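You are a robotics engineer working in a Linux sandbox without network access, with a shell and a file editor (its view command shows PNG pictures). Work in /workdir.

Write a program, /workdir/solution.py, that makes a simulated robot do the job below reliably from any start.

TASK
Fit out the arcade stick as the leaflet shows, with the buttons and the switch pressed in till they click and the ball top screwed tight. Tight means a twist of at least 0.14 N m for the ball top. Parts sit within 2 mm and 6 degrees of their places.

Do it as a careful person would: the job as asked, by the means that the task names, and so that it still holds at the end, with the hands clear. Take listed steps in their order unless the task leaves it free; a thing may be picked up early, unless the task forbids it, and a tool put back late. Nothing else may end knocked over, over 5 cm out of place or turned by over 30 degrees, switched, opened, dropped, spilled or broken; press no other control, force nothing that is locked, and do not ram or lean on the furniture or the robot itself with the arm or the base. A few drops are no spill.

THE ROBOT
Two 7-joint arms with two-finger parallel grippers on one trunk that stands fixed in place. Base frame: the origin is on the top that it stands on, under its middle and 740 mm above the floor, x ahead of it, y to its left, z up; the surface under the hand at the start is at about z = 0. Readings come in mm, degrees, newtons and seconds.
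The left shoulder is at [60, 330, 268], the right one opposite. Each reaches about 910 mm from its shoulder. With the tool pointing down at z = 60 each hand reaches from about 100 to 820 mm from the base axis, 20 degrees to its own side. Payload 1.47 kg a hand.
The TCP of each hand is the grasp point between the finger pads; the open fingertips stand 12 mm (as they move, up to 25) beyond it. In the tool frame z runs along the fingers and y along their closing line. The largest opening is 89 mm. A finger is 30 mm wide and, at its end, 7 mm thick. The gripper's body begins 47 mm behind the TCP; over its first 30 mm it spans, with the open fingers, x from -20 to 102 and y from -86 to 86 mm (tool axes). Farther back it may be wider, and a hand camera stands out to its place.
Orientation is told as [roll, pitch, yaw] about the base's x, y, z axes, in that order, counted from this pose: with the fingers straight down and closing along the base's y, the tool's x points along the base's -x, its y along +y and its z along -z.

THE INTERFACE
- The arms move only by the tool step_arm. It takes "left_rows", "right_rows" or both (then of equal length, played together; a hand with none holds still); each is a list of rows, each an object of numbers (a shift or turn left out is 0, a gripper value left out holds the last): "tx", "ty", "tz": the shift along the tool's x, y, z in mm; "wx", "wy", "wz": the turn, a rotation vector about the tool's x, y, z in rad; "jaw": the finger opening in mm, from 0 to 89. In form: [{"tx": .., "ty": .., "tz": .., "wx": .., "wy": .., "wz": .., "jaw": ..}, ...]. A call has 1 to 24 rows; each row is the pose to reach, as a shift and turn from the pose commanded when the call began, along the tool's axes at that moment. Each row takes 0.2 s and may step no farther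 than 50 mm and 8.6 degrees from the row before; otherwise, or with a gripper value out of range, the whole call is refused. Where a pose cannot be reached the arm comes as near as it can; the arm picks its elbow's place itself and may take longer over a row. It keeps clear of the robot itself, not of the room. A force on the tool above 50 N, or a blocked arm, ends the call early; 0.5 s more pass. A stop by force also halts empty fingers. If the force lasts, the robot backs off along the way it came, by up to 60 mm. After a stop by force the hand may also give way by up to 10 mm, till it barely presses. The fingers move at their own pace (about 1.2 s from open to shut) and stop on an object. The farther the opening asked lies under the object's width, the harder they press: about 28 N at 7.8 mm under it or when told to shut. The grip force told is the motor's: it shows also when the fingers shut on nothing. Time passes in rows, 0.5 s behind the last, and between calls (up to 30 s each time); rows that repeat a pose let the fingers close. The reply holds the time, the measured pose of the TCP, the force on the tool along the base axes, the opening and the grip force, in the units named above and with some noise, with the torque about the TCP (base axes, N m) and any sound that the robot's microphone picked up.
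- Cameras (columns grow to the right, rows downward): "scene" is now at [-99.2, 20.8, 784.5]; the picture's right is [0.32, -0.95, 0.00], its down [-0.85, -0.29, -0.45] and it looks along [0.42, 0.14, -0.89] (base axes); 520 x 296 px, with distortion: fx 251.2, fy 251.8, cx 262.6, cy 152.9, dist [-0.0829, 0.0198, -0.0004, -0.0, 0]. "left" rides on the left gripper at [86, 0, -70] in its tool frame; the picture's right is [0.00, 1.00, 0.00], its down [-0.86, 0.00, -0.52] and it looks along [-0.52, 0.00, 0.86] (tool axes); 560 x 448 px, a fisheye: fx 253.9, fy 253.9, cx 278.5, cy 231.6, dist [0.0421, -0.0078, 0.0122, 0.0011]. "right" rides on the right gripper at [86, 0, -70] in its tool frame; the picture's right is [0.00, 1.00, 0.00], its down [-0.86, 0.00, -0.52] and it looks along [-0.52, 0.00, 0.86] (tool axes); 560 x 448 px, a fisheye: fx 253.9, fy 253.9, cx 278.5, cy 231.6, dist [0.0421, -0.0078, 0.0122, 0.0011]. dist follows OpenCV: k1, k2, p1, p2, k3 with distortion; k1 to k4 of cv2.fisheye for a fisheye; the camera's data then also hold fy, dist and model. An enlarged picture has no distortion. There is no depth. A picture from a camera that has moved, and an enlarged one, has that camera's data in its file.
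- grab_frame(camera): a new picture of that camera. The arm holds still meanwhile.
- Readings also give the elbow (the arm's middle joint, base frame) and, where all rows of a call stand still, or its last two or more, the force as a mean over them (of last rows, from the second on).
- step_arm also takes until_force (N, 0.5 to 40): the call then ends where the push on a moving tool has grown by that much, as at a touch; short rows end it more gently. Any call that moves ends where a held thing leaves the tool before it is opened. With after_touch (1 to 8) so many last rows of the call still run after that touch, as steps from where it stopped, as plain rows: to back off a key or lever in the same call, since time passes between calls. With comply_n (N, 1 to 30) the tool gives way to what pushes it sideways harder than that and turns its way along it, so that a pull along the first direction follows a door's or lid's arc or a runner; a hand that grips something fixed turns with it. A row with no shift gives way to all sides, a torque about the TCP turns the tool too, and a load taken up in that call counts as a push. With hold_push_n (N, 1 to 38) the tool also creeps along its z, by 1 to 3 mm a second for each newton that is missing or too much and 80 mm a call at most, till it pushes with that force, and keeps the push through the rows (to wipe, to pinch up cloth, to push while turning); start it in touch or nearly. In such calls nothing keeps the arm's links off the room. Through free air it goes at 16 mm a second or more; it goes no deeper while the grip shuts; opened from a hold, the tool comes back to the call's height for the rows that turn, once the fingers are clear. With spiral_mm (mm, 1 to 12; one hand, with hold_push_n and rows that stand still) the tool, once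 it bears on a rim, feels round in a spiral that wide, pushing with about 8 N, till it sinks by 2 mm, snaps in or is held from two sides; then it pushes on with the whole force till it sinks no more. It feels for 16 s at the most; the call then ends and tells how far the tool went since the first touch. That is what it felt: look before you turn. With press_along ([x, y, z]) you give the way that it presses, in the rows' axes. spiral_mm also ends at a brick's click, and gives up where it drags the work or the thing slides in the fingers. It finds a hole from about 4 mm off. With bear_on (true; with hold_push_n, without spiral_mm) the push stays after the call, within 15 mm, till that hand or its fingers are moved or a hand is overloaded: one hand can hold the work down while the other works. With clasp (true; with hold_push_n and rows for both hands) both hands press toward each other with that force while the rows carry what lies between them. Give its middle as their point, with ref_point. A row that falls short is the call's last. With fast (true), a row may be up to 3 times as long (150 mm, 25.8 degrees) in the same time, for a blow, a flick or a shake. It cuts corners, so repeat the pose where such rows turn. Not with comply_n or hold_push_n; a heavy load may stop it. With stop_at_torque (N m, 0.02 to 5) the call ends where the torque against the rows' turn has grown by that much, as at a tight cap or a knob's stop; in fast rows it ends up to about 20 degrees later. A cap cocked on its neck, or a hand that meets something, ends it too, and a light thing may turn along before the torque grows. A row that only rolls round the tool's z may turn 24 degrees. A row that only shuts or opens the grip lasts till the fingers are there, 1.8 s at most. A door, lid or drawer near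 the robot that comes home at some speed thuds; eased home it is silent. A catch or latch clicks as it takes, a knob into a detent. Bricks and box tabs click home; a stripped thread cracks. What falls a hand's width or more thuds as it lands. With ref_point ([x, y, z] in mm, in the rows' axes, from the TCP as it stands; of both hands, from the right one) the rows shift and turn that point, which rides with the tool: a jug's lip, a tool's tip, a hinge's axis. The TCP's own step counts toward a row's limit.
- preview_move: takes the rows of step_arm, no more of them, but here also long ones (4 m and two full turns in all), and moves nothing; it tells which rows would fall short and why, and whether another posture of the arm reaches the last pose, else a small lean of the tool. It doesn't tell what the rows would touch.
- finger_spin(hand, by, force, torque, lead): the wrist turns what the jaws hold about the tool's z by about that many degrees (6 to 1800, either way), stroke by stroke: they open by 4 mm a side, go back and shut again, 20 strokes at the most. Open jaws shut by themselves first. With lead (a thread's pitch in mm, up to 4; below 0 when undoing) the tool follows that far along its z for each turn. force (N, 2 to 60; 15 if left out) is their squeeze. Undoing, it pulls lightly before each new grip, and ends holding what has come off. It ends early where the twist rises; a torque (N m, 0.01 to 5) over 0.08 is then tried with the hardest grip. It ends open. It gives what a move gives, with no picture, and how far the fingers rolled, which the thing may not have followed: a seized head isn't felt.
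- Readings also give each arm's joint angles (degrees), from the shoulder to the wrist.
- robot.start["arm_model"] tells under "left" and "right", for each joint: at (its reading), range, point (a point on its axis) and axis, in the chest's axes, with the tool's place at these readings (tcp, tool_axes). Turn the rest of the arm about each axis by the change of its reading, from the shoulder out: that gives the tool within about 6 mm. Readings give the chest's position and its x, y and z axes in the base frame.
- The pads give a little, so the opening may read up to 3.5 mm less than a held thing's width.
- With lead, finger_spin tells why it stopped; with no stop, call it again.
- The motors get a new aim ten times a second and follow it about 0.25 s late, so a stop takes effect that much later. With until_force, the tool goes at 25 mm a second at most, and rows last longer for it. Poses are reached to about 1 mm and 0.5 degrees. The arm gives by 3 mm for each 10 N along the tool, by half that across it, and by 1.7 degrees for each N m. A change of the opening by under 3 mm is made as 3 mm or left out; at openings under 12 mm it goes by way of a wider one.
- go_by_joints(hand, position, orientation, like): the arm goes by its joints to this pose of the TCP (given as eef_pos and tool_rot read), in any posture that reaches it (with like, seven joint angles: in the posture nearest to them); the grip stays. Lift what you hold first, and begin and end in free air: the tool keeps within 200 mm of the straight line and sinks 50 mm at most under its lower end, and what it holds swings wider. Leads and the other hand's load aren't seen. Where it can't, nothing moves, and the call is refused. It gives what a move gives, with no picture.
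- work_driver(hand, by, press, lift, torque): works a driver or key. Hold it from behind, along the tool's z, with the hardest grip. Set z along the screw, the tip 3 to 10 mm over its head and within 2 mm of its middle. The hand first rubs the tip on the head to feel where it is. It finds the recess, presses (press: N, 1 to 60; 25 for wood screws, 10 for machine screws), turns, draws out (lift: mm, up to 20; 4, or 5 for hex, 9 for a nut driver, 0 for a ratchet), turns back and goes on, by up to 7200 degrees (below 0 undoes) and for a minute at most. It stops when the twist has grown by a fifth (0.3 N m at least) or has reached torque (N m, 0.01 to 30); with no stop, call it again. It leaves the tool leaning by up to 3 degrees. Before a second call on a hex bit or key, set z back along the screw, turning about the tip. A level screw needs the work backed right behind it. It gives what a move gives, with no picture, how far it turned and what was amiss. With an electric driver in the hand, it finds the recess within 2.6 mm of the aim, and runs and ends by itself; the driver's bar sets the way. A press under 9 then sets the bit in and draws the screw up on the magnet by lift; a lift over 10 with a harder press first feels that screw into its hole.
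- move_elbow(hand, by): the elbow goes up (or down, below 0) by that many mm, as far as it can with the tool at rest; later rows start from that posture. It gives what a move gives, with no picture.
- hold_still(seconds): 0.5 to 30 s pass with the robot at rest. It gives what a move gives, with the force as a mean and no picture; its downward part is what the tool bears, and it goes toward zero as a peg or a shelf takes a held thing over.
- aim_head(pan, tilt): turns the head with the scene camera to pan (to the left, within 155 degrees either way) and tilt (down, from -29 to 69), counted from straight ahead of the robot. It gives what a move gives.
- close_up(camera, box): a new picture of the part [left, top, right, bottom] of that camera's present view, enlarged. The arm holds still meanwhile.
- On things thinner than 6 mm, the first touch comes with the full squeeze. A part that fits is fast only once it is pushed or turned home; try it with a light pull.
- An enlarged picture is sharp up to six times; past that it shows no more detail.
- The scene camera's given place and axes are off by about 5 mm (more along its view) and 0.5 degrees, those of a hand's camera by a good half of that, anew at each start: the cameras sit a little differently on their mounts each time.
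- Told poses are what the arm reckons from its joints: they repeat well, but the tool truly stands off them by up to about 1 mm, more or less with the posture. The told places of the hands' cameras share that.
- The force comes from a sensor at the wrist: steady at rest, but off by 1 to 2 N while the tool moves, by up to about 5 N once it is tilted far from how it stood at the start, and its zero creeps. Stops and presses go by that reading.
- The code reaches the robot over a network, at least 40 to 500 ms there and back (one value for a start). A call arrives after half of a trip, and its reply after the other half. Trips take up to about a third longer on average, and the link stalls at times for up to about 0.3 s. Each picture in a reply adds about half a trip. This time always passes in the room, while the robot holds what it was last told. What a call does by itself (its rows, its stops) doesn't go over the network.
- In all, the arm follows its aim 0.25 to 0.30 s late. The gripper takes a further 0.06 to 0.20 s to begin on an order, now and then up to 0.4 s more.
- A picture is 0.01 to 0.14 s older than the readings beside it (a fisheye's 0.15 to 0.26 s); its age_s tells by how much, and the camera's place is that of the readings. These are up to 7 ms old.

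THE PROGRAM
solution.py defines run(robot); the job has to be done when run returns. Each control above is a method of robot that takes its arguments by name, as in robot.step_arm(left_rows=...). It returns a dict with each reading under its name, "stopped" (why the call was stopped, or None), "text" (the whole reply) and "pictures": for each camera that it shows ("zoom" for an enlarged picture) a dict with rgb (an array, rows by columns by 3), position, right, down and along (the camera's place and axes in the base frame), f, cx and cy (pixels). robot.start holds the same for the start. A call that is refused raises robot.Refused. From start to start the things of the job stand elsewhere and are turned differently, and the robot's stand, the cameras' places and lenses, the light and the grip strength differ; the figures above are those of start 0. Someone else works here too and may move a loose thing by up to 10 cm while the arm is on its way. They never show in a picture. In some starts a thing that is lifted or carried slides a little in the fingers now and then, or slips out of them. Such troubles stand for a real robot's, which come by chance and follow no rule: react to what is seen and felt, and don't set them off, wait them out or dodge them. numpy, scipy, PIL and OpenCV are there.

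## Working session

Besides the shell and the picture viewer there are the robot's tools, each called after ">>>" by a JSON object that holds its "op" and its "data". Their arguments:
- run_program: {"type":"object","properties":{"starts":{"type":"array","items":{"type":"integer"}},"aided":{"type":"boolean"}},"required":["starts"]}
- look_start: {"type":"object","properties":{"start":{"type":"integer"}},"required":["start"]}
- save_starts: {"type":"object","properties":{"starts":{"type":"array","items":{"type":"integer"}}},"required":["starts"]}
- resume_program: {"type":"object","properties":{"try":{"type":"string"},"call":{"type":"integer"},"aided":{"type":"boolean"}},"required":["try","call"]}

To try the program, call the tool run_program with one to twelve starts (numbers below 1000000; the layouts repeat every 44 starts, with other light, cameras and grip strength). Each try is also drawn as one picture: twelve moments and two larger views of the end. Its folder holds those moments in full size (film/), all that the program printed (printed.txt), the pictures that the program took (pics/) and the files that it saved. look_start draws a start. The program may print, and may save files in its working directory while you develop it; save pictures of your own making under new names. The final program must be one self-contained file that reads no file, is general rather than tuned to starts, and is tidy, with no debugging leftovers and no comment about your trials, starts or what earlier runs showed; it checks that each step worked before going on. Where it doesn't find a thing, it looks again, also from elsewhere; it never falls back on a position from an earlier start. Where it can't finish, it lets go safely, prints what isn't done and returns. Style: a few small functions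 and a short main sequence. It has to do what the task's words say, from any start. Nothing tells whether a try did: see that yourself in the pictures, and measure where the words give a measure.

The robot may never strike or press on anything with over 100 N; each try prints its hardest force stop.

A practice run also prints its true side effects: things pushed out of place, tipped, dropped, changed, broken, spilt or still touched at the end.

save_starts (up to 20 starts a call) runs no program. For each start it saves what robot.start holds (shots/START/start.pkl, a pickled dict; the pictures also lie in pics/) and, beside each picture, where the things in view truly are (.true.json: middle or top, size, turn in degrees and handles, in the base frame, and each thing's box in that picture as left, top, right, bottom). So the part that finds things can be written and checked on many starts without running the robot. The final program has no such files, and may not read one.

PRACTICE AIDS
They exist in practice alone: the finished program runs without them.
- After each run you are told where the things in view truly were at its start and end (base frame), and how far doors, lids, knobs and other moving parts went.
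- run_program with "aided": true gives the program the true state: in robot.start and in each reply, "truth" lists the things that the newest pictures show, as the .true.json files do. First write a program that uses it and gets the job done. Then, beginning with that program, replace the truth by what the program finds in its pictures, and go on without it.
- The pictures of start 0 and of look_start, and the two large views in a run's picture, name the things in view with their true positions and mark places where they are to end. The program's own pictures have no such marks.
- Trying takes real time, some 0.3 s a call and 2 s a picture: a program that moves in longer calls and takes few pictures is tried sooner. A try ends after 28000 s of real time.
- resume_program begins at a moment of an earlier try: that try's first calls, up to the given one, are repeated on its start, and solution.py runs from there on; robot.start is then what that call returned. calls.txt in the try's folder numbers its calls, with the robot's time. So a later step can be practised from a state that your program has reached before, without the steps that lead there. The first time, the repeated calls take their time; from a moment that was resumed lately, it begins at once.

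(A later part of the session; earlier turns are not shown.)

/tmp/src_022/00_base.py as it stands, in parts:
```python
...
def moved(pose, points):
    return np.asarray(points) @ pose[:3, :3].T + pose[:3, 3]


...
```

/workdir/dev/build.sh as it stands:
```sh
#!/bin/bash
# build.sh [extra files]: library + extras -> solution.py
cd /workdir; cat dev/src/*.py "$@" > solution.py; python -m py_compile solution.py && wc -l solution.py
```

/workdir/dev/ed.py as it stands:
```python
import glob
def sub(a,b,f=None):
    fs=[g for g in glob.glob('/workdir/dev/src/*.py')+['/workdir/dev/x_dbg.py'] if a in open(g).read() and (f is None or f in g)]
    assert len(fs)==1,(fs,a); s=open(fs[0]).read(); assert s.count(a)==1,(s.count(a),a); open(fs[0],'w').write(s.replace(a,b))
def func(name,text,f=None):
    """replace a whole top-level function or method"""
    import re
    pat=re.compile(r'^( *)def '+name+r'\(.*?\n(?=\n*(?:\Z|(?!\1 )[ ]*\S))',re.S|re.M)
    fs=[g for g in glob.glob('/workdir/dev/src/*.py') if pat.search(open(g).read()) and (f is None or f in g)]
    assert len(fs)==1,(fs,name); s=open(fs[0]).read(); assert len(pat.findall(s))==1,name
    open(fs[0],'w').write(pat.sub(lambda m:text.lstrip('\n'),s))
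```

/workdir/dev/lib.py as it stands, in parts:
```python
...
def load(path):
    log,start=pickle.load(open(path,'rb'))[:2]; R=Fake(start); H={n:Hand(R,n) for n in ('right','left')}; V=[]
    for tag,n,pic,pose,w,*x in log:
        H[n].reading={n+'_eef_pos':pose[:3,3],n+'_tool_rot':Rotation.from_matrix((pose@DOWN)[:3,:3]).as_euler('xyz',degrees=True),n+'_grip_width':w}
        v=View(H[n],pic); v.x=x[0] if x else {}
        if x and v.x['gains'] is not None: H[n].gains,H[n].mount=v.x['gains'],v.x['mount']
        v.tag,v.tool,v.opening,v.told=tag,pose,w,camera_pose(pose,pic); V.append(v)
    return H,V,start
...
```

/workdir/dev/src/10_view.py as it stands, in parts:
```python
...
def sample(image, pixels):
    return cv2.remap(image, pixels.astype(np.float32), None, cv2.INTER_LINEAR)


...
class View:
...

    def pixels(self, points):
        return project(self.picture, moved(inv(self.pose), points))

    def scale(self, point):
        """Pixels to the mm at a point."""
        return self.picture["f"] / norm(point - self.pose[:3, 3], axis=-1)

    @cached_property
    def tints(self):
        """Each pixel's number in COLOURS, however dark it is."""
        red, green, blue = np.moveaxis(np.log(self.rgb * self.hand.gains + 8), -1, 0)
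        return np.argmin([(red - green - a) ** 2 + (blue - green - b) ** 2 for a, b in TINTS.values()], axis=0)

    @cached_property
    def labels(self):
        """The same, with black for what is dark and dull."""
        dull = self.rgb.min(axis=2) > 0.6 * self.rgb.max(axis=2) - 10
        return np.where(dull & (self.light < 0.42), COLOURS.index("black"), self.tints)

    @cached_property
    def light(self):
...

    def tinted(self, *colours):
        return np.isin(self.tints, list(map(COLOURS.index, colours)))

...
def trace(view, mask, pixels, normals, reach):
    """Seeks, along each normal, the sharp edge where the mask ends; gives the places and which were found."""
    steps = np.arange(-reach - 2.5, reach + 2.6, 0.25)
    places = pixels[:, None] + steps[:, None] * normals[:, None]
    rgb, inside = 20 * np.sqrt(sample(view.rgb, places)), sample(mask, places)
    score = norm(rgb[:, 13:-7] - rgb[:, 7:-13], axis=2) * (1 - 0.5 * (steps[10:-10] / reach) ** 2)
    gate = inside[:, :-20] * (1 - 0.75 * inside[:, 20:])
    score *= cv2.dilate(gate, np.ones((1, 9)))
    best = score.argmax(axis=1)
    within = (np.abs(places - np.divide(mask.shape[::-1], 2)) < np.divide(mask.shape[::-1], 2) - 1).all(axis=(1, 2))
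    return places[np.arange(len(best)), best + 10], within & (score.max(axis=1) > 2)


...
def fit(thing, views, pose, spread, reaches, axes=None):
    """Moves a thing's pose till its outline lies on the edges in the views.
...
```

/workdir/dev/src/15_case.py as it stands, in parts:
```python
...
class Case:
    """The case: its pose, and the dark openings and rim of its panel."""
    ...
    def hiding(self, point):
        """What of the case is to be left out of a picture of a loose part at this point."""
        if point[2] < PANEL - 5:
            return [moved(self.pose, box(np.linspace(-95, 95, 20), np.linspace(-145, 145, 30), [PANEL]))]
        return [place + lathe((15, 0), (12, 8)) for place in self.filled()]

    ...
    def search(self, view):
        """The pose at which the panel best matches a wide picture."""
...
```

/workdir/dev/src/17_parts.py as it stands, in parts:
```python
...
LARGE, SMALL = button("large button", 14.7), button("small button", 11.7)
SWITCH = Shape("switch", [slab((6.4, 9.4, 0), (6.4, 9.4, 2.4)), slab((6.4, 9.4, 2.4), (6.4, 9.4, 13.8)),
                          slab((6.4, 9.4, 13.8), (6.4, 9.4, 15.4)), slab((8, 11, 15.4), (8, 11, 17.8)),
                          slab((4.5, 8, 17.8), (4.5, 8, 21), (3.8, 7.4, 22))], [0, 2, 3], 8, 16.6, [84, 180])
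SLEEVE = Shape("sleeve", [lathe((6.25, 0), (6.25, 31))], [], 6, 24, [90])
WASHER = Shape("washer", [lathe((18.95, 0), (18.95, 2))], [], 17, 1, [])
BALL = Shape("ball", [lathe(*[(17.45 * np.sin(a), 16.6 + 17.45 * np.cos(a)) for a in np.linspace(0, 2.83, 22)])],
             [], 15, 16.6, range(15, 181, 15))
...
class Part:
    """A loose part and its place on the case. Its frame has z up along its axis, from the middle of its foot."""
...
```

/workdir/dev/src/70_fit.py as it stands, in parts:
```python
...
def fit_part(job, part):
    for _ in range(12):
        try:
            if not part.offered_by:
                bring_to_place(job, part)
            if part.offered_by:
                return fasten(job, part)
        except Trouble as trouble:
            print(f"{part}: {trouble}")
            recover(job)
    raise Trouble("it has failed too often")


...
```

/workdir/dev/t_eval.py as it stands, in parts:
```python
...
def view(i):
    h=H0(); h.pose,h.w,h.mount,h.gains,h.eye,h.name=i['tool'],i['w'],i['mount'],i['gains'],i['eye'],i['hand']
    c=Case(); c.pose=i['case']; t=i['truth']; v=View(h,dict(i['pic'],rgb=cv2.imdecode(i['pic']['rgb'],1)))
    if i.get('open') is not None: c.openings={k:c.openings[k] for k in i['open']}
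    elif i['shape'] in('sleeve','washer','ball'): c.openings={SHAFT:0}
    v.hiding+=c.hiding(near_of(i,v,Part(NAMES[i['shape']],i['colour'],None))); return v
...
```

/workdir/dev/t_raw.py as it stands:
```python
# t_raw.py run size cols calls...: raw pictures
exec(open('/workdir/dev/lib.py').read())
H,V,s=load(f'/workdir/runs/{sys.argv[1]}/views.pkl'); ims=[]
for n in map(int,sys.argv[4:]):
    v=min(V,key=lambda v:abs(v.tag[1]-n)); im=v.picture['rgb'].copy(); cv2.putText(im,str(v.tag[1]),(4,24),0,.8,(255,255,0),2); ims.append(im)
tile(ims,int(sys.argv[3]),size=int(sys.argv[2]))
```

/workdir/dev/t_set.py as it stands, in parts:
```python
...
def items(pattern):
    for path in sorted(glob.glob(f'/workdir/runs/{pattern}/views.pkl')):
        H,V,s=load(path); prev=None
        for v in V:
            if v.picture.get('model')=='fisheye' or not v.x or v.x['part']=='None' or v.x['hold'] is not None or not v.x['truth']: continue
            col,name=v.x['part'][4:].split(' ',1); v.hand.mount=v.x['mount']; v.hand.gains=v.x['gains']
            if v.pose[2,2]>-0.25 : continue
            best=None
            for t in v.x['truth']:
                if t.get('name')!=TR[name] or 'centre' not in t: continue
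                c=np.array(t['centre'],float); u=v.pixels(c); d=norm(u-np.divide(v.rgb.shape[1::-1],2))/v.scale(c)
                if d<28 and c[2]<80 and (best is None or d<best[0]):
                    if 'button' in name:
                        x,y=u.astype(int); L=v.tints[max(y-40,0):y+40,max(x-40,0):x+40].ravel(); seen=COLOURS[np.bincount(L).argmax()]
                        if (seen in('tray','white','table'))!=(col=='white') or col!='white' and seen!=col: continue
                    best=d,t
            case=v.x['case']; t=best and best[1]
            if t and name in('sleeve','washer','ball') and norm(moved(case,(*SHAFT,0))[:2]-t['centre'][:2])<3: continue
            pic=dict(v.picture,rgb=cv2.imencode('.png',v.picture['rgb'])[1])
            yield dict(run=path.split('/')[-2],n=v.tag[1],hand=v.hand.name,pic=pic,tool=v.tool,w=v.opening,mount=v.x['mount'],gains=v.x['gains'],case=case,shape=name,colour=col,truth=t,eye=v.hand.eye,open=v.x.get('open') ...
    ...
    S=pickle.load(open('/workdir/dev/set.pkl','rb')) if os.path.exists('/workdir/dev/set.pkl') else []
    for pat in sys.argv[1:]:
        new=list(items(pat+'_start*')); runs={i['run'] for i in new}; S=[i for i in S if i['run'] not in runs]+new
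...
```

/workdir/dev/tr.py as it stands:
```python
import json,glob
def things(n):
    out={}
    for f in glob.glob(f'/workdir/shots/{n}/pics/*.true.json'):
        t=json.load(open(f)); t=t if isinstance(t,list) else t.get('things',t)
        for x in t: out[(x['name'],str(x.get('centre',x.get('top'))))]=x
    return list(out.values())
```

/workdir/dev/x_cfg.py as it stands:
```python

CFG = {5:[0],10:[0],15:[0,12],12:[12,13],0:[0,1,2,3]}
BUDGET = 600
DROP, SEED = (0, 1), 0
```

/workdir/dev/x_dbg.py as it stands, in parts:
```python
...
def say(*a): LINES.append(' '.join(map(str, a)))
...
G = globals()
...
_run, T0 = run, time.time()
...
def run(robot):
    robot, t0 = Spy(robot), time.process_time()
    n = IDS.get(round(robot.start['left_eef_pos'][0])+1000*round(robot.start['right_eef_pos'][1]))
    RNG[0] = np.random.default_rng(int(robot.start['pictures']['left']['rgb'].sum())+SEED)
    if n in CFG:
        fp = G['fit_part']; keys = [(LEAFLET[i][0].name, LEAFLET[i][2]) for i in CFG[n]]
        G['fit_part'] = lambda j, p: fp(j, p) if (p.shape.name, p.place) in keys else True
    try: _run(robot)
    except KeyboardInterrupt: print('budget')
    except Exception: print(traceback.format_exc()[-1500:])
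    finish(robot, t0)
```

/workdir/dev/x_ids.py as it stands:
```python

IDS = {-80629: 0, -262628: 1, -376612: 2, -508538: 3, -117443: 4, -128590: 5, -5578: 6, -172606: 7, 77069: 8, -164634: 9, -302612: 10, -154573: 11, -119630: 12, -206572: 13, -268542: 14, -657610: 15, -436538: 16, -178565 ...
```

```bash
cd /workdir && python dev/an.py 023 | cut -c1-600 | sed -E 's/, [A-Za-z ]+:0//g'; for s in 5 10 0; do grep -E "picked|inspect|confirm|~|!|hold_push|2.5}" runs/023_start$s/log.txt | head -14 | cut -c1-140; echo; done
```

```text
##### 023_start0 calls 322 cpu 48 wall 847
   purple switch | ! 84 confirm it is not as it first seemed | survey 132 [338.3 121.9 0. ] t0.0 | case [339.4 120.6] -0.17 moved 1.7
   purple switch:138 p3 i5 s1, white S:28, orange S:51 p2 i2 s1, white S:34 s1
##### 023_start5 calls 151 cpu 22 wall 374
   purple switch:81 p3 i3 r1
##### 023_start10 calls 143 cpu 22 wall 402
   purple switch:72 p3 i3 s1
##### 023_start12 calls 151 cpu 20 wall 380
   black sleeve:46 p2 i2 r1, black washer:34
##### 023_start15 calls 201 cpu 25 wall 497
   purple switch | confirm 102 err -0.9 -1.5 2.3
   purple switch:72 p3 i3 r2, black sleeve:59 p2 i2
  inspect 77 [484. -56.   2.] left [487.4 -51.    7.5] t82.7
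  confirm 89 [488.  -50.6   6.7] t83.6 moved [ 0.6  0.4 -0.8] err [ 0.1 -0.8 -0. ] tilt 84
  picked 93 right hold [-26.1  -0.1  17.6] t104.7 lean 8 w 21.9
    96 step {'until_force': 2.5} [287.4  60.1  89.7] F [0.1 0.3 0. ] w 21.9 stopped in row 8 (right hand): the force on the tool changed 
  inspect 102 [285.2  63.9  55. ] right [281.1  70.8  65.1] t84.4
  confirm 107 [280.5  73.   62.6] t84.4 moved [-0.7  2.2 -2.5] err [-0.3 -0.6  0.7] tilt 84
  picked 111 right hold [-19.5  -0.1  35.2] t144.9 lean 49 w 21.9
  ~ swing 112 right it found no way [  41.   -1.   -2.  140.   67.   54. -128.] -> [ 36.  12.   0. 120.  45.  54.  67.] [400.1  52.4 155. ]
    116 step {'until_force': 2.5} [401.1  52.4  90.7] F [-0.2  0.1  0.2] w 21.9 stopped in row 8 (right hand): the force on the tool changed
  inspect 122 [390.2  69.3  55. ] right [390.2  69.8  55. ] t2.1
  confirm 127 [390.3  69.6  55.3] t1.6 moved [ 0.  -0.6  0.3] err [-0.6 -0.1  0.2] tilt 0
  picked 131 right hold [ 0.  -0.4 38. ] t179.9 lean 0 w 15.9
    144 step {'hold_push_n': 18} [406.1 132.6  87.2] F [-4.7 -6.7 18.1] w 0.0  
    145 step {'hold_push_n': 25} [406.6 132.6  86.3] F [ -6.8 -10.   24.8] w 0.0  snap

  inspect 75 [420.  72.   2.] left [420.1  81.4   9.1] t84.5
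  confirm 81 [420.1  79.5   6.6] t84.0 moved [ 0.1 -1.9 -2.5] err [ 0.8  0.6 -0.2] tilt 84
  picked 85 left hold [-26.1   0.   22.3] t89.8 lean 6 w 22.0
    89 step {'until_force': 2.5} [508.1 375.   33.8] F [0.  0.  0.6] w 22.0 stopped in row 9 (left hand): the force on the tool changed  
  inspect 95 [512. 368.   0.] left [516.8 359.5   9.1] t83.1
  confirm 100 [517.2 358.4   7.8] t83.7 moved [ 0.5 -1.1 -1.3] err [-0.  1.  1.] tilt 84
  picked 104 left hold [-19.5   0.   34. ] t145.1 lean 49 w 22.0
    107 step {'until_force': 2.5} [473.8 375.6  34.8] F [ 0.2 -0.3  0.4] w 22.0 stopped in row 7 (left hand): the force on the tool changed 
  inspect 113 [464. 392.   0.] left [464.1 393.3  -0.3] t1.9
  confirm 118 [464.1 393.6   0.1] t1.9 moved [0.  0.7 0.4] err [0.1 0.2 0.1] tilt 0
  picked 122 left hold [ 0.1 -0.5 38.8] t179.7 lean 0 w 16.0
    131 step {'hold_push_n': 8, 'spiral_mm': 4} [355.9 133.4  80.3] F [ 0.6 -0.2  0.8] w 16.0 stopped in row 3 (left hand): it sank and bear
    137 step {'hold_push_n': 18} [357.2 132.3  86.2] F [-6.6  4.3 17.4] w 0.0  snap
  ! short 138 left [357.2 132.3 155. ] [356.  132.8 147.7]

  inspect 79 [ 190. -200.    2.] right [ 196.4 -190.7    8.6] t84.3
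  ! 84 confirm it is not as it first seemed
  inspect 89 [ 192.9 -201.1    2. ] None
  inspect 140 [ 206. -250.    2.] right [ 208.9 -240.3    5.6] t83.3
  confirm 145 [ 210.6 -240.3    7.1] t83.9 moved [1.8 0.  1.5] err [-0.1  0.4  0.3] tilt 84
  picked 149 right hold [-26.4   0.1  14.9] t75.0 lean 21 w 22.1
    152 step {'until_force': 2.5} [388.2 172.9  89.8] F [-0.1 -0.1  0.8] w 22.1 stopped in row 9 (right hand): the force on the tool changed
  inspect 165 [388.3 171.9  55. ] left [387.8 161.1  62. ] t83.5
  confirm 170 [387.7 161.1  62. ] t84.7 moved [-0.  0. -0.] err [-0.3  1.1 -0. ] tilt 84
  picked 174 left hold [-21.7  -0.1  30.8] t135.2 lean 40 w 22.1
    177 step {'until_force': 2.5} [525.3 445.4  30.9] F [ 1.3 -0.2  0.1] w 22.1 stopped in row 9 (left hand): the force on the tool changed 
  inspect 183 [536. 464.   0.] left [535.7 462.3   1.9] t1.2
  confirm 188 [536.4 463.8  -0.2] t0.2 moved [ 0.6  1.4 -2.2] err [-1.5 -0.2 -0.2] tilt 0
  picked 192 left hold [ 0.3  0.  38.1] t180.0 lean 0 w 22.1
```

```bash
cd /workdir && python - <<'EOF'
import sys; sys.path.insert(0,'/workdir/dev')
from ed import *
sub("    for _ in range(12):\n        try:\n            if not part.offered_by","    for _ in range(16):\n        try:\n            if not part.offered_by")
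sub("    try: _run(robot)\n","""    if DROP[0]:
        fp2 = G['fit_part']
        def fit2(j, p):
            try: fp2(j, p)
            except (Trouble, Lost) as e: say('  ! GAVE UP', robot.n, e)
        G['fit_part'] = fit2
        G['print'] = lambda *a: None if ':' in str(a[0])[:28] and 'Traceback' not in str(a[0]) else __import__('builtins').print(*a)
    try: _run(robot)
""")
open('dev/x_cfg.py','w').write("\nCFG = {}\nBUDGET = 2200\nDROP, SEED = (0.5, 1), 0\n")
EOF
dev/build.sh dev/x_ids.py dev/x_cfg.py dev/x_dbg.py
```

```text
1502 solution.py
```

>>> {"op": "run_program", "data": {"starts": [4,6,8,11], "aided": true}}

```text
start 4: the program ran to its end; ended at 4154 s after 2200 calls; force stops 0; side effects: none; picture: runs/024_start4/film.png
truly, at the start (base frame, mm): shaft sleeve middle [293.0, 382.0, 16.0], turned 94.0 degrees; dust washer middle [270.0, 243.0, 13.0], turned 93.0 degrees; large arcade button middle [464.0, -330.0, 14.0], turned -33.0 degrees; large arcade button middle [471.0, 219.0, 14.0], turned -19.0 degrees; large arcade button middle [387.0, -266.0, 18.0], turned -86.0 degrees; large arcade button middle [383.0, 289.0, 18.0], turned -44.0 degrees; large arcade button middle [550.0, -301.0, 14.0], turned -39.0 degrees; large arcade button middle [338.0, -367.0, 14.0], turned -64.0 degrees; large arcade button middle [310.0, 333.0, 21.0], turned -47.0 degrees; large arcade button middle [492.0, -61.0, 14.0], turned -64.0 degrees; small arcade button middle [254.0, -247.0, 18.0], turned -113.0 degrees; small arcade button middle [153.0, 65.0, 14.0], turned 97.0 degrees; small arcade button middle [120.0, 10.0, 14.0], turned 110.0 degrees; rocker switch middle [95.0, -209.0, 8.0], turned 136.0 degrees; ball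 top middle [179.0, 286.0, 24.0], turned 10.0 degrees; leaflet middle [628.0, 47.0, 133.0], turned -91.0 degrees
truly, at the end (base frame, mm): shaft sleeve middle [328.0, 108.0, 68.0], turned 34.0 degrees; dust washer middle [359.0, 113.0, 56.0], turned 97.0 degrees; large arcade button middle [346.0, 18.0, 50.0], turned 41.0 degrees; large arcade button middle [576.0, -462.0, 14.0], turned -56.0 degrees; large arcade button middle [305.0, 18.0, 50.0], turned -26.0 degrees; large arcade button middle [319.0, -21.0, 50.0], turned -117.0 degrees; large arcade button middle [360.0, -60.0, 50.0], turned 60.0 degrees; large arcade button middle [354.0, -99.0, 50.0], turned -33.0 degrees; large arcade button middle [319.0, -60.0, 50.0], turned 15.0 degrees; large arcade button middle [360.0, -21.0, 50.0], turned 101.0 degrees; small arcade button middle [578.0, -184.0, 13.0], turned 38.0 degrees; small arcade button middle [408.0, -42.0, 50.0], turned 127.0 degrees; small arcade button middle [408.0, -4.0, 50.0], turned 162.0 degrees; rocker switch middle [314.0, -101.0, 43.0], turned -60.0 degrees; ball top middle [179.0, 286.0, 24.0], turned 10.0 degrees; arcade stick case middle [340.0, 20.0, 46.0], turned -90.0 degrees
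budget

start 6: the program ran to its end; ended at 26 s after 21 calls; force stops 0; side effects: none; picture: runs/024_start6/film.png
truly, at the start (base frame, mm): shaft sleeve middle [410.0, 354.0, 16.0], turned 91.0 degrees; dust washer middle [224.0, 334.0, 13.0], turned 90.0 degrees; large arcade button middle [398.0, -151.0, 14.0], turned 14.0 degrees; large arcade button middle [401.0, 475.0, 14.0], turned 38.0 degrees; large arcade button middle [170.0, -86.0, 18.0], turned 69.0 degrees; large arcade button middle [331.0, 468.0, 14.0], turned 144.0 degrees; large arcade button middle [350.0, -257.0, 14.0], turned -73.0 degrees; large arcade button middle [43.0, -103.0, 14.0], turned 5.0 degrees; large arcade button middle [393.0, 409.0, 14.0], turned -132.0 degrees; large arcade button middle [374.0, 160.0, 14.0], turned -108.0 degrees; small arcade button middle [259.0, -248.0, 14.0], turned -125.0 degrees; small arcade button middle [176.0, 384.0, 18.0], turned -107.0 degrees; small arcade button middle [381.0, 7.0, 14.0], turned 11.0 degrees; rocker switch middle [34.0, -192.0, 8.0], turned 101.0 degrees; ball top middle [180.0, 468.0, 17.0], turned 56.0 degrees; leaflet middle [519.0, 120.0, 133.0], turned -90.0 degrees
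truly, at the end (base frame, mm): shaft sleeve middle [410.0, 354.0, 16.0], turned 91.0 degrees; dust washer middle [224.0, 334.0, 13.0], turned 90.0 degrees; large arcade button middle [398.0, -151.0, 14.0], turned 14.0 degrees; large arcade button middle [401.0, 475.0, 14.0], turned 38.0 degrees; large arcade button middle [170.0, -86.0, 18.0], turned 69.0 degrees; large arcade button middle [331.0, 468.0, 14.0], turned 144.0 degrees; large arcade button middle [350.0, -257.0, 14.0], turned -73.0 degrees; large arcade button middle [43.0, -103.0, 14.0], turned 5.0 degrees; large arcade button middle [393.0, 409.0, 14.0], turned -132.0 degrees; large arcade button middle [374.0, 160.0, 14.0], turned -108.0 degrees; small arcade button middle [259.0, -248.0, 14.0], turned -125.0 degrees; small arcade button middle [176.0, 384.0, 18.0], turned -107.0 degrees; small arcade button middle [381.0, 7.0, 14.0], turned 11.0 degrees; rocker switch middle [34.0, -192.0, 8.0], turned 101.0 degrees; ball top middle [180.0, 468.0, 17.0], turned 56.0 degrees; arcade stick case middle [240.0, 120.0, 46.0], turned -90.0 degrees
Stopped, as the case is not to be seen. Not done: the purple switch, the white small button, the orange small button, the white small button, the blue large button, the red large button, the yellow large button, the green large button, the yellow large button, the green large button, the blue large button, the red large button, the black sleeve, the black washer, the red ball

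start 8: the program ran to its end; ended at 2567 s after 1478 calls; force stops 0; side effects: none; picture: runs/024_start8/film.png
truly, at the start (base frame, mm): shaft sleeve middle [240.0, 550.0, 16.0], turned -132.0 degrees; dust washer middle [324.0, 434.0, 13.0], turned 90.0 degrees; large arcade button middle [413.0, -149.0, 14.0], turned -45.0 degrees; large arcade button middle [306.0, 571.0, 14.0], turned 60.0 degrees; large arcade button middle [135.0, -28.0, 14.0], turned 139.0 degrees; large arcade button middle [519.0, 521.0, 14.0], turned -19.0 degrees; large arcade button middle [214.0, -7.0, 14.0], turned -83.0 degrees; large arcade button middle [188.0, 266.0, 14.0], turned 161.0 degrees; large arcade button middle [507.0, 610.0, 14.0], turned -69.0 degrees; large arcade button middle [476.0, 9.0, 18.0], turned 165.0 degrees; small arcade button middle [419.0, -2.0, 18.0], turned 142.0 degrees; small arcade button middle [469.0, 369.0, 14.0], turned 62.0 degrees; small arcade button middle [365.0, -15.0, 18.0], turned 26.0 degrees; rocker switch middle [92.0, 154.0, 8.0], turned 8.0 degrees; ball top middle [136.0, 512.0, 17.0], turned -111.0 degrees; purple thumb cap middle [263.0, 732.0, 13.0], turned -90.0 degrees
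truly, at the end (base frame, mm): shaft sleeve middle [328.0, 308.0, 68.0], turned -106.0 degrees; dust washer middle [328.0, 308.0, 56.0], turned 120.0 degrees; large arcade button middle [346.0, 218.0, 50.0], turned -25.0 degrees; large arcade button middle [313.0, 101.0, 50.0], turned -120.0 degrees; large arcade button middle [348.0, -160.0, 14.0], turned -141.0 degrees; large arcade button middle [354.0, 101.0, 50.0], turned -79.0 degrees; large arcade button middle [360.0, 140.0, 50.0], turned -116.0 degrees; large arcade button middle [319.0, 179.0, 50.0], turned 134.0 degrees; large arcade button middle [319.0, 140.0, 50.0], turned -153.0 degrees; large arcade button middle [360.0, 179.0, 50.0], turned 148.0 degrees; small arcade button middle [408.0, 196.0, 50.0], turned 124.0 degrees; small arcade button middle [499.0, 196.0, 14.0], turned 37.0 degrees; small arcade button middle [408.0, 120.0, 50.0], turned -4.0 degrees; rocker switch middle [406.0, 332.0, 51.0], turned 90.0 degrees; ball top middle [328.0, 308.0, 101.0], turned -64.0 degrees
The stick is fitted out.

start 11: the program ran to its end; ended at 3364 s after 2200 calls; force stops 0; side effects: none; picture: runs/024_start11/film.png
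truly, at the start (base frame, mm): shaft sleeve middle [486.0, 176.0, 16.0], turned -125.0 degrees; dust washer middle [304.0, 333.0, 13.0], turned 89.0 degrees; large arcade button middle [126.0, -43.0, 14.0], turned -163.0 degrees; large arcade button middle [413.0, 334.0, 18.0], turned 23.0 degrees; large arcade button middle [182.0, -118.0, 14.0], turned -145.0 degrees; large arcade button middle [476.0, 48.0, 14.0], turned -163.0 degrees; large arcade button middle [113.0, 55.0, 14.0], turned 142.0 degrees; large arcade button middle [502.0, -136.0, 14.0], turned 59.0 degrees; large arcade button middle [190.0, 481.0, 14.0], turned 148.0 degrees; large arcade button middle [356.0, -78.0, 18.0], turned -125.0 degrees; small arcade button middle [230.0, -225.0, 14.0], turned -134.0 degrees; small arcade button middle [495.0, 420.0, 14.0], turned -16.0 degrees; small arcade button middle [346.0, -285.0, 14.0], turned 18.0 degrees; rocker switch middle [162.0, 143.0, 8.0], turned 113.0 degrees; ball top middle [406.0, 455.0, 17.0], turned 96.0 degrees; arcade stick case middle [340.0, 120.0, 46.0], turned -90.0 degrees
truly, at the end (base frame, mm): shaft sleeve middle [328.0, 208.0, 68.0], turned 67.0 degrees; dust washer middle [596.0, 397.0, 1.0], turned 47.0 degrees; large arcade button middle [346.0, 118.0, 50.0], turned 149.0 degrees; large arcade button middle [313.0, 1.0, 50.0], turned -5.0 degrees; large arcade button middle [305.0, 118.0, 50.0], turned -176.0 degrees; large arcade button middle [290.0, 78.0, 69.0], turned 17.0 degrees; large arcade button middle [360.0, 40.0, 50.0], turned 176.0 degrees; large arcade button middle [354.0, 1.0, 50.0], turned 11.0 degrees; large arcade button middle [319.0, 40.0, 50.0], turned 49.0 degrees; large arcade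 button middle [360.0, 79.0, 50.0], turned -104.0 degrees; small arcade button middle [408.0, 96.0, 50.0], turned -85.0 degrees; small arcade button middle [408.0, 58.0, 50.0], turned -57.0 degrees; small arcade button middle [408.0, 20.0, 50.0], turned -72.0 degrees; rocker switch middle [406.0, 232.0, 51.0], turned -90.0 degrees; ball top middle [150.0, -294.0, 17.0], turned 25.0 degrees
budget
```

```bash
cd /workdir; python dev/an.py 024 8 | cut -c1-520; cat runs/024_start6/log.txt
```

```text
##### 024_start8 calls 1478 cpu 190 wall 3684
   purple switch | ! DROP 83 [ 178.4 -140.3 159.6] | 84 step {} [0.2 0.4] w 36.0 thud | ! 85 set_down it slipped out of the fingers | survey 137 [339.5 219.9 0. ] t0.0 | ! 185 follow the case is not to be seen
   white S | ! DROP 234 [422.4 142.5 159. ] | ! 236 bring_to_place it slipped out of the fingers
   orange S | ! DROP 283 [460.6 266. 154.8] | 284 step {} 0.6 0.1] w 40.4 thud | ! 285 bring_to_place it slipped out of the fingers | survey 333 [339.7 220.3 0. ] t0.0 | survey 390 [339.3 220.1 0. ] t0.0 | ! GAVE UP 404 it is nowhere to be seen
   white S | ! 429 follow the case is not to be seen
   blue L | ! DROP 482 [379.5 165.7 162.5] | ! 484 bring_to_place it slipped out of the fingers
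   yellow L | ! DROP 564 [351.1 124.2 154.8] | ! 566 bring_to_place it slipped out of the fingers
   yellow L | ! DROP 641 [270.2 103.6 160. ] | ! 643 bring_to_place it slipped out of the fingers | survey 692 [339.5 219.9 0. ] t0.0 | survey 746 [339.2 219.9 0. ] t0.0 | confirm 760 err -2. -0.6 -0.  | load 769 foot moved [-4.6 -0.9 -1.6] turn [ -0. -19.9 0. ] err [-0.5 -1. 1.6] ti | ! 769 bring_to_place it has turned in the fingers | survey 834 [338.9 220.2 0. ] t0.0 | survey 892 [339.2 220.2 0. ] t0.0 | ! GAVE UP 901 it is nowhere to be seen
   blue L | ! DROP 977 [507.9 609.5 204.9] | 978 step {} 0.7 0.4] w 46.4 thud | ! 979 bring_to_place it slipped out of the fingers
   black washer | seat 1107 2.0 shares ['0.89', '0.89', '0.89']
   red ball | ! DROP 1141 [169.5 100.8 165.7] | 1142 step {}0.6 0.6] w 48.8 thud | ! 1143 show_ball it slipped out of the fingers | survey 1192 [337.4 219.7 0. ] t0.0 | confirm 1200 err -1.7 0. 0.  | ! 1241 show_ball its bore is not to be seen | ! 1278 show_ball its bore is not to be seen | case [340.8 219.2] 0.14 moved 3.5
   purple switch:151 p4 i5, white S:46 p2 i2 s1, orange S:138 i6, white S:58 p2 i2, blue L:58 p2 i2 s1, red L:30 s1, yellow L:44 p2 i2, green L:33 s1, yellow L:274 p2 i7, green L:59 s1 r6, blue L:49 p2 i2, red L:32 s1, black sleeve:28, black washer:38, red ball:371 p10 i11 s1 r10
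  ! 21 survey the case is not to be seen
calls 21 cpu 1 wall 43
```

```bash
cd /workdir && python dev/t_raw.py 024_start6 330 5 2 5 8 11 14 17 20 23 26 29 2>&1 | tail -3; cat runs/024_start6/calls.txt | cut -c1-80 | tail -8
```

```text
14 20.2 s hold_still
15 20.2 s grab_frame
16 22.7 s go_by_joints
17 23.7 s hold_still
18 23.8 s grab_frame
19 25.2 s go_by_joints
20 26.2 s hold_still
21 26.3 s grab_frame
```

View /tmp/m.png

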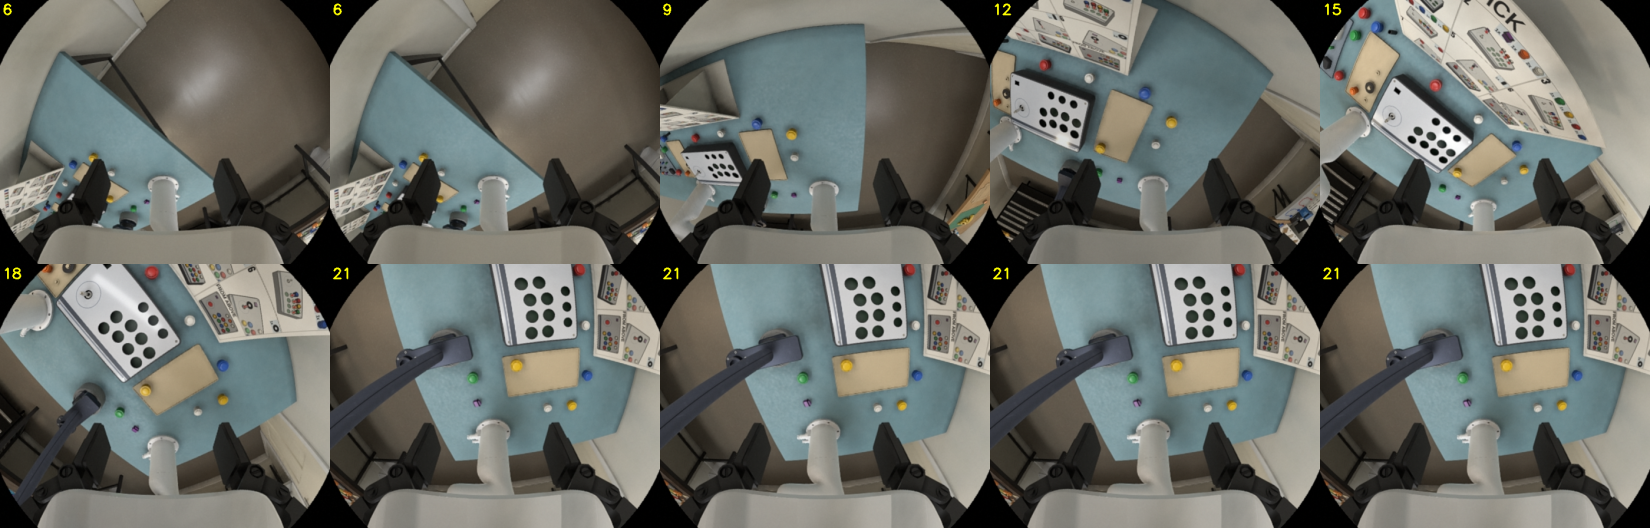

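```bash
cd /workdir && cat > dev/t_case.py <<'EOF'
import os; os.environ['OMP_NUM_THREADS']='1'; os.environ['OPENBLAS_NUM_THREADS']='1'
exec(open('/workdir/dev/lib.py').read()); exec(os.environ.get('X',''))
from multiprocessing import Pool
cv2.setNumThreads(1)
def one(path):
    H,V,s=load(path); out=path.split('/')[1]+' '; c=Case()
    for S in (V[:6],V[10:16]):
        if S:
            m=S[0].hand.mount; S[0].hand.mount=np.eye(4)
            F=[fit(c,[v],c.search(v),[5,5,3,.5,.5,3],[8,4,2,1.5]) for v in S[2:]]; S[0].hand.mount=m
            out+=' '.join('%.2f'%f[1] for f in F)+' | '
    fo=[]
    for v in V[20:]:
        if v.picture.get('model')=='fisheye' and v.x['hold'] is not None and v.x.get('open'):
            c=Case(); c.openings={k:c.openings[k] for k in v.x['open']}; col,name=v.x['part'][4:].split(' ',1)
            p=Part({x.name:x for x in (LARGE,SMALL,SWITCH,SLEEVE,WASHER,BALL)}[name],col,None); v.hiding.append(moved(v.tool@inv(v.x['hold']),p.points))
            fo.append(fit(c,[v],v.x['case'],[3,3,0,0,0,1],[5,3,1.5,1])[1])
    return out+' '.join('%d'%(100*x) for x in fo)
if __name__=='__main__':
    with Pool(2) as P: print(*P.map(one,sorted(p for a in sys.argv[1:] for p in glob.glob(f'runs/{a}*/views.pkl')),1),sep='\n')
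EOF
python dev/t_case.py 023 024; X="exec(open('/tmp/src_022/10_view.py').read().split('def trace')[1].split('def twist')[0].join(['def trace','']))" python dev/t_case.py 023 024
```

```text
023_start0 0.52 0.60 0.28 0.22 | 0.64 0.50 0.69 0.58 | 52 76 74 68
023_start10 0.63 0.51 0.00 0.68 | 0.46 0.53 0.78 0.62 | 56
023_start12 0.54 0.48 0.71 0.00 | 0.49 0.48 0.73 0.60 | 86 80
023_start15 0.80 0.62 1.00 0.72 | 0.69 0.70 0.99 0.74 | 56 84
023_start5 0.48 0.52 0.77 0.00 | 0.61 0.56 0.89 0.63 | 47
024_start11 0.59 0.66 0.00 0.27 | 0.68 0.50 0.75 0.59 | 60 85 79 62 93 95 92 84 89 100 78 75 64
024_start4 0.62 0.61 0.88 0.57 | 0.67 0.60 0.98 0.70 | 91 80 90 94 87 71 87 95 82 76 71 69 69 72
024_start6 0.46 0.50 0.00 0.00 | 
024_start8 0.50 0.58 0.00 0.25 | 0.60 0.40 0.52 0.42 | 46 49 62 47 57 93 94 97 65 89 93 73 67 70 74 66
023_start0 0.94 0.93 0.30 0.29 | 0.94 0.89 0.93 0.92 | 74 97 97 87
023_start10 0.98 0.91 0.00 0.93 | 0.79 0.90 0.98 0.95 | 89
023_start12 0.89 0.85 0.99 0.00 | 0.84 0.82 0.98 0.93 | 93 93
023_start15 0.98 0.96 0.99 0.97 | 0.98 0.97 0.99 0.96 | 76 96
023_start5 0.82 0.79 0.99 0.00 | 0.95 0.89 0.98 0.96 | 83
024_start11 0.93 0.95 0.00 0.30 | 0.97 0.89 0.94 0.91 | 78 96 98 80 97 96 99 90 92 100 97 83 73
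024_start4 0.97 0.91 0.99 0.94 | 0.98 0.96 0.98 0.96 | 98 96 95 98 91 92 92 98 91 98 99 91 90 81
024_start6 0.89 0.91 0.00 0.00 | 
024_start8 0.94 0.94 0.00 0.30 | 0.93 0.81 0.92 0.84 | 67 67 96 91 90 98 97 100 91 91 96 99 95 85 84 83
```

```bash
cd /workdir && python - <<'EOF'
import sys; sys.path.insert(0,'/workdir/dev')
from ed import *
sub("20 * np.sqrt(sample(view.rgb, places))","sample(view.tones, places)")
sub('''    def tinted(self''','''    @cached_property
    def tones(self):
        """The picture in which edges are sought: in a close-up, those in the dark count for more."""
        return self.rgb if self.picture.get("model") == "fisheye" else 20 * np.sqrt(self.rgb)

    def tinted(self''')
EOF
python dev/t_case.py 024; awk '/== the orange/,/GAVE UP/' runs/024_start8/log.txt | grep -E "inspect|merit|survey" | tr -s ' ' | tr '\n' ';' | sed 's/merit the orange small button/m/g'; echo; awk '/DROP 641/,/GAVE UP/' runs/024_start8/log.txt | grep -E "inspect|merit|survey|picked|2.5}|confirm" | tr -s ' ' | cut -c1-110| tr '\n' ';' | sed 's/merit the yellow [a-z]* button/m/g'
```

```text
024_start11 0.93 0.95 0.00 0.29 | 0.97 0.90 0.94 0.93 | 78 96 98 80 97 96 99 90 92 100 97 83 73
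024_start4 0.96 0.91 1.00 0.94 | 0.97 0.96 0.99 0.97 | 98 96 95 98 91 91 92 98 91 98 99 91 90 80
024_start6 0.89 0.91 0.00 0.00 | 
024_start8 0.94 0.94 0.00 0.30 | 0.93 0.81 0.92 0.84 | 67 67 96 91 90 98 97 100 91 91 96 99 95 85 85 84
 m 0.67; m 0.87; inspect 273 [468. 370. 2.] left [467.9 368.2 1.5] t1.0; m 0.00; inspect 289 [463.8 267.7 0. ] None;survey 333 [339.7 220.3 0. ] t0.0; m 0.49; m 0.54; m 0.24; inspect 342 [498. 196. 2.] None; m 0.25; inspect 347 [258. 782. 2.] None;survey 390 [339.3 220.1 0. ] t0.0; m 0.49; m 0.44; m 0.54; inspect 399 [498. 196. 2.] None; m 0.26; inspect 404 [258. 782. 2.] None;
 m 0.00; inspect 647 [271.5 100.3 55. ] None;survey 692 [339.5 219.9 0. ] t0.0; m 0.55; m 0.59; m 0.35; inspect 701 [220. 70. 2.] None;survey 746 [339.2 219.9 0. ] t0.0; m 0.64; m 0.57; m 0.58; inspect 755 [220. 70. 2.] left [226.5 65. 12.1] t17.3; confirm 760 [216.3 69.2 1. ] t16.0 moved [-10.2 4.2 -11.1] err [-2. -0.6 -0. ] tilt 180; picked 764 left hold [-5.7 0. 41.7] t179.7 lean 16 w 30.4; 772 step {'until_force': 2.5} [ 341.6 -156.8 44.7] F [-1.1 0.5 0.6] w 30.4 stopped in row 5 (left hand): the ; m 0.59; m 0.48; m 0.57; inspect 791 [ 344. -160. 0.] None;survey 834 [338.9 220.2 0. ] t0.0; m 0.60; m 0.54; m 0.52; inspect 849 [ 348. -160. 2.] None;survey 892 [339.2 220.2 0. ] t0.0; m 0.54; m 0.52; m 0.52; inspect 901 [ 348. -160. 2.] None;
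```

```bash
cd /workdir && sed -i 's/if d<28 and c\[2\]<80 and/if d<28 and c[2]<85 and/; s/^    for pat in sys.argv\[1:\]:/    for pat in sys.argv[1:]:/' dev/t_set.py && python dev/t_set.py 023 024 | head -1 | cut -c1-100; ls -la dev/set.pkl; time python dev/t_eval.py sleeve,washer,small,switch,large,ball '023|024'
```

```text
[(('ball', False, False, True), 40), (('ball', False, True, False), 30), (('ball', False, True, True
-rw-r--r-- 1 agent agent 334719454 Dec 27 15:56 dev/set.pkl
('ball', False) pos 22 bad 0 merit [0.94 0.99 1.  ] err [1.88 3.42] [0. 0.] | neg 12 [0.   0.   0.14 1.  ] | conf 11 bad 0 [1.42 1.71] [0. 0.] t 0.1
('large button', False) pos 74 bad 32 merit [0.48 0.89 0.98] err [ 1.92 15.28] [  1.32 143.12] | neg 16 [0.75 0.79 0.84 0.84] | conf 41 bad 1 [0.85 1.5 ] [1.19 2.54] t 0.5
('sleeve', False) pos 11 bad 2 merit [0.58 0.93 1.  ] err [1.22 4.42] [ 3.01 22.22] | neg 0 [] | conf 9 bad 0 [1.15 1.98] [0.83 2.54] t 0.5
('small button', False) pos 13 bad 5 merit [0.51 0.83 0.95] err [ 1.59 19.55] [  1.98 105.2 ] | neg 5 [0.   0.21 0.24 0.3 ] | conf 7 bad 2 [ 1.16 41.34] [ 2.18 41.63] t 0.5
('small button', True) pos 48 bad 21 merit [0.18 0.71 0.97] err [ 2.6  42.84] [0.85 5.09] | neg 9 [0.11 0.19 0.29 0.31] | conf 11 bad 0 [0.92 1.43] [1.18 2.57] t 0.5
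('switch', False) pos 30 bad 8 merit [0.   0.82 0.91] err [ 3.28 99.  ] [ 1.1 99. ] | neg 6 [0.   0.   0.25 0.28] | conf 21 bad 1 [0.98 1.74] [0.45 1.65] t 1.0
('washer', False) pos 36 bad 4 merit [0.47 0.98 1.  ] err [ 0.91 16.9 ] [0.33 2.62] | neg 5 [0.   0.11 0.15 0.29] | conf 32 bad 0 [0.74 1.17] [0.51 1.51] t 0.1
real	1m36.222s
user	2m58.398s
sys	0m6.610s
```

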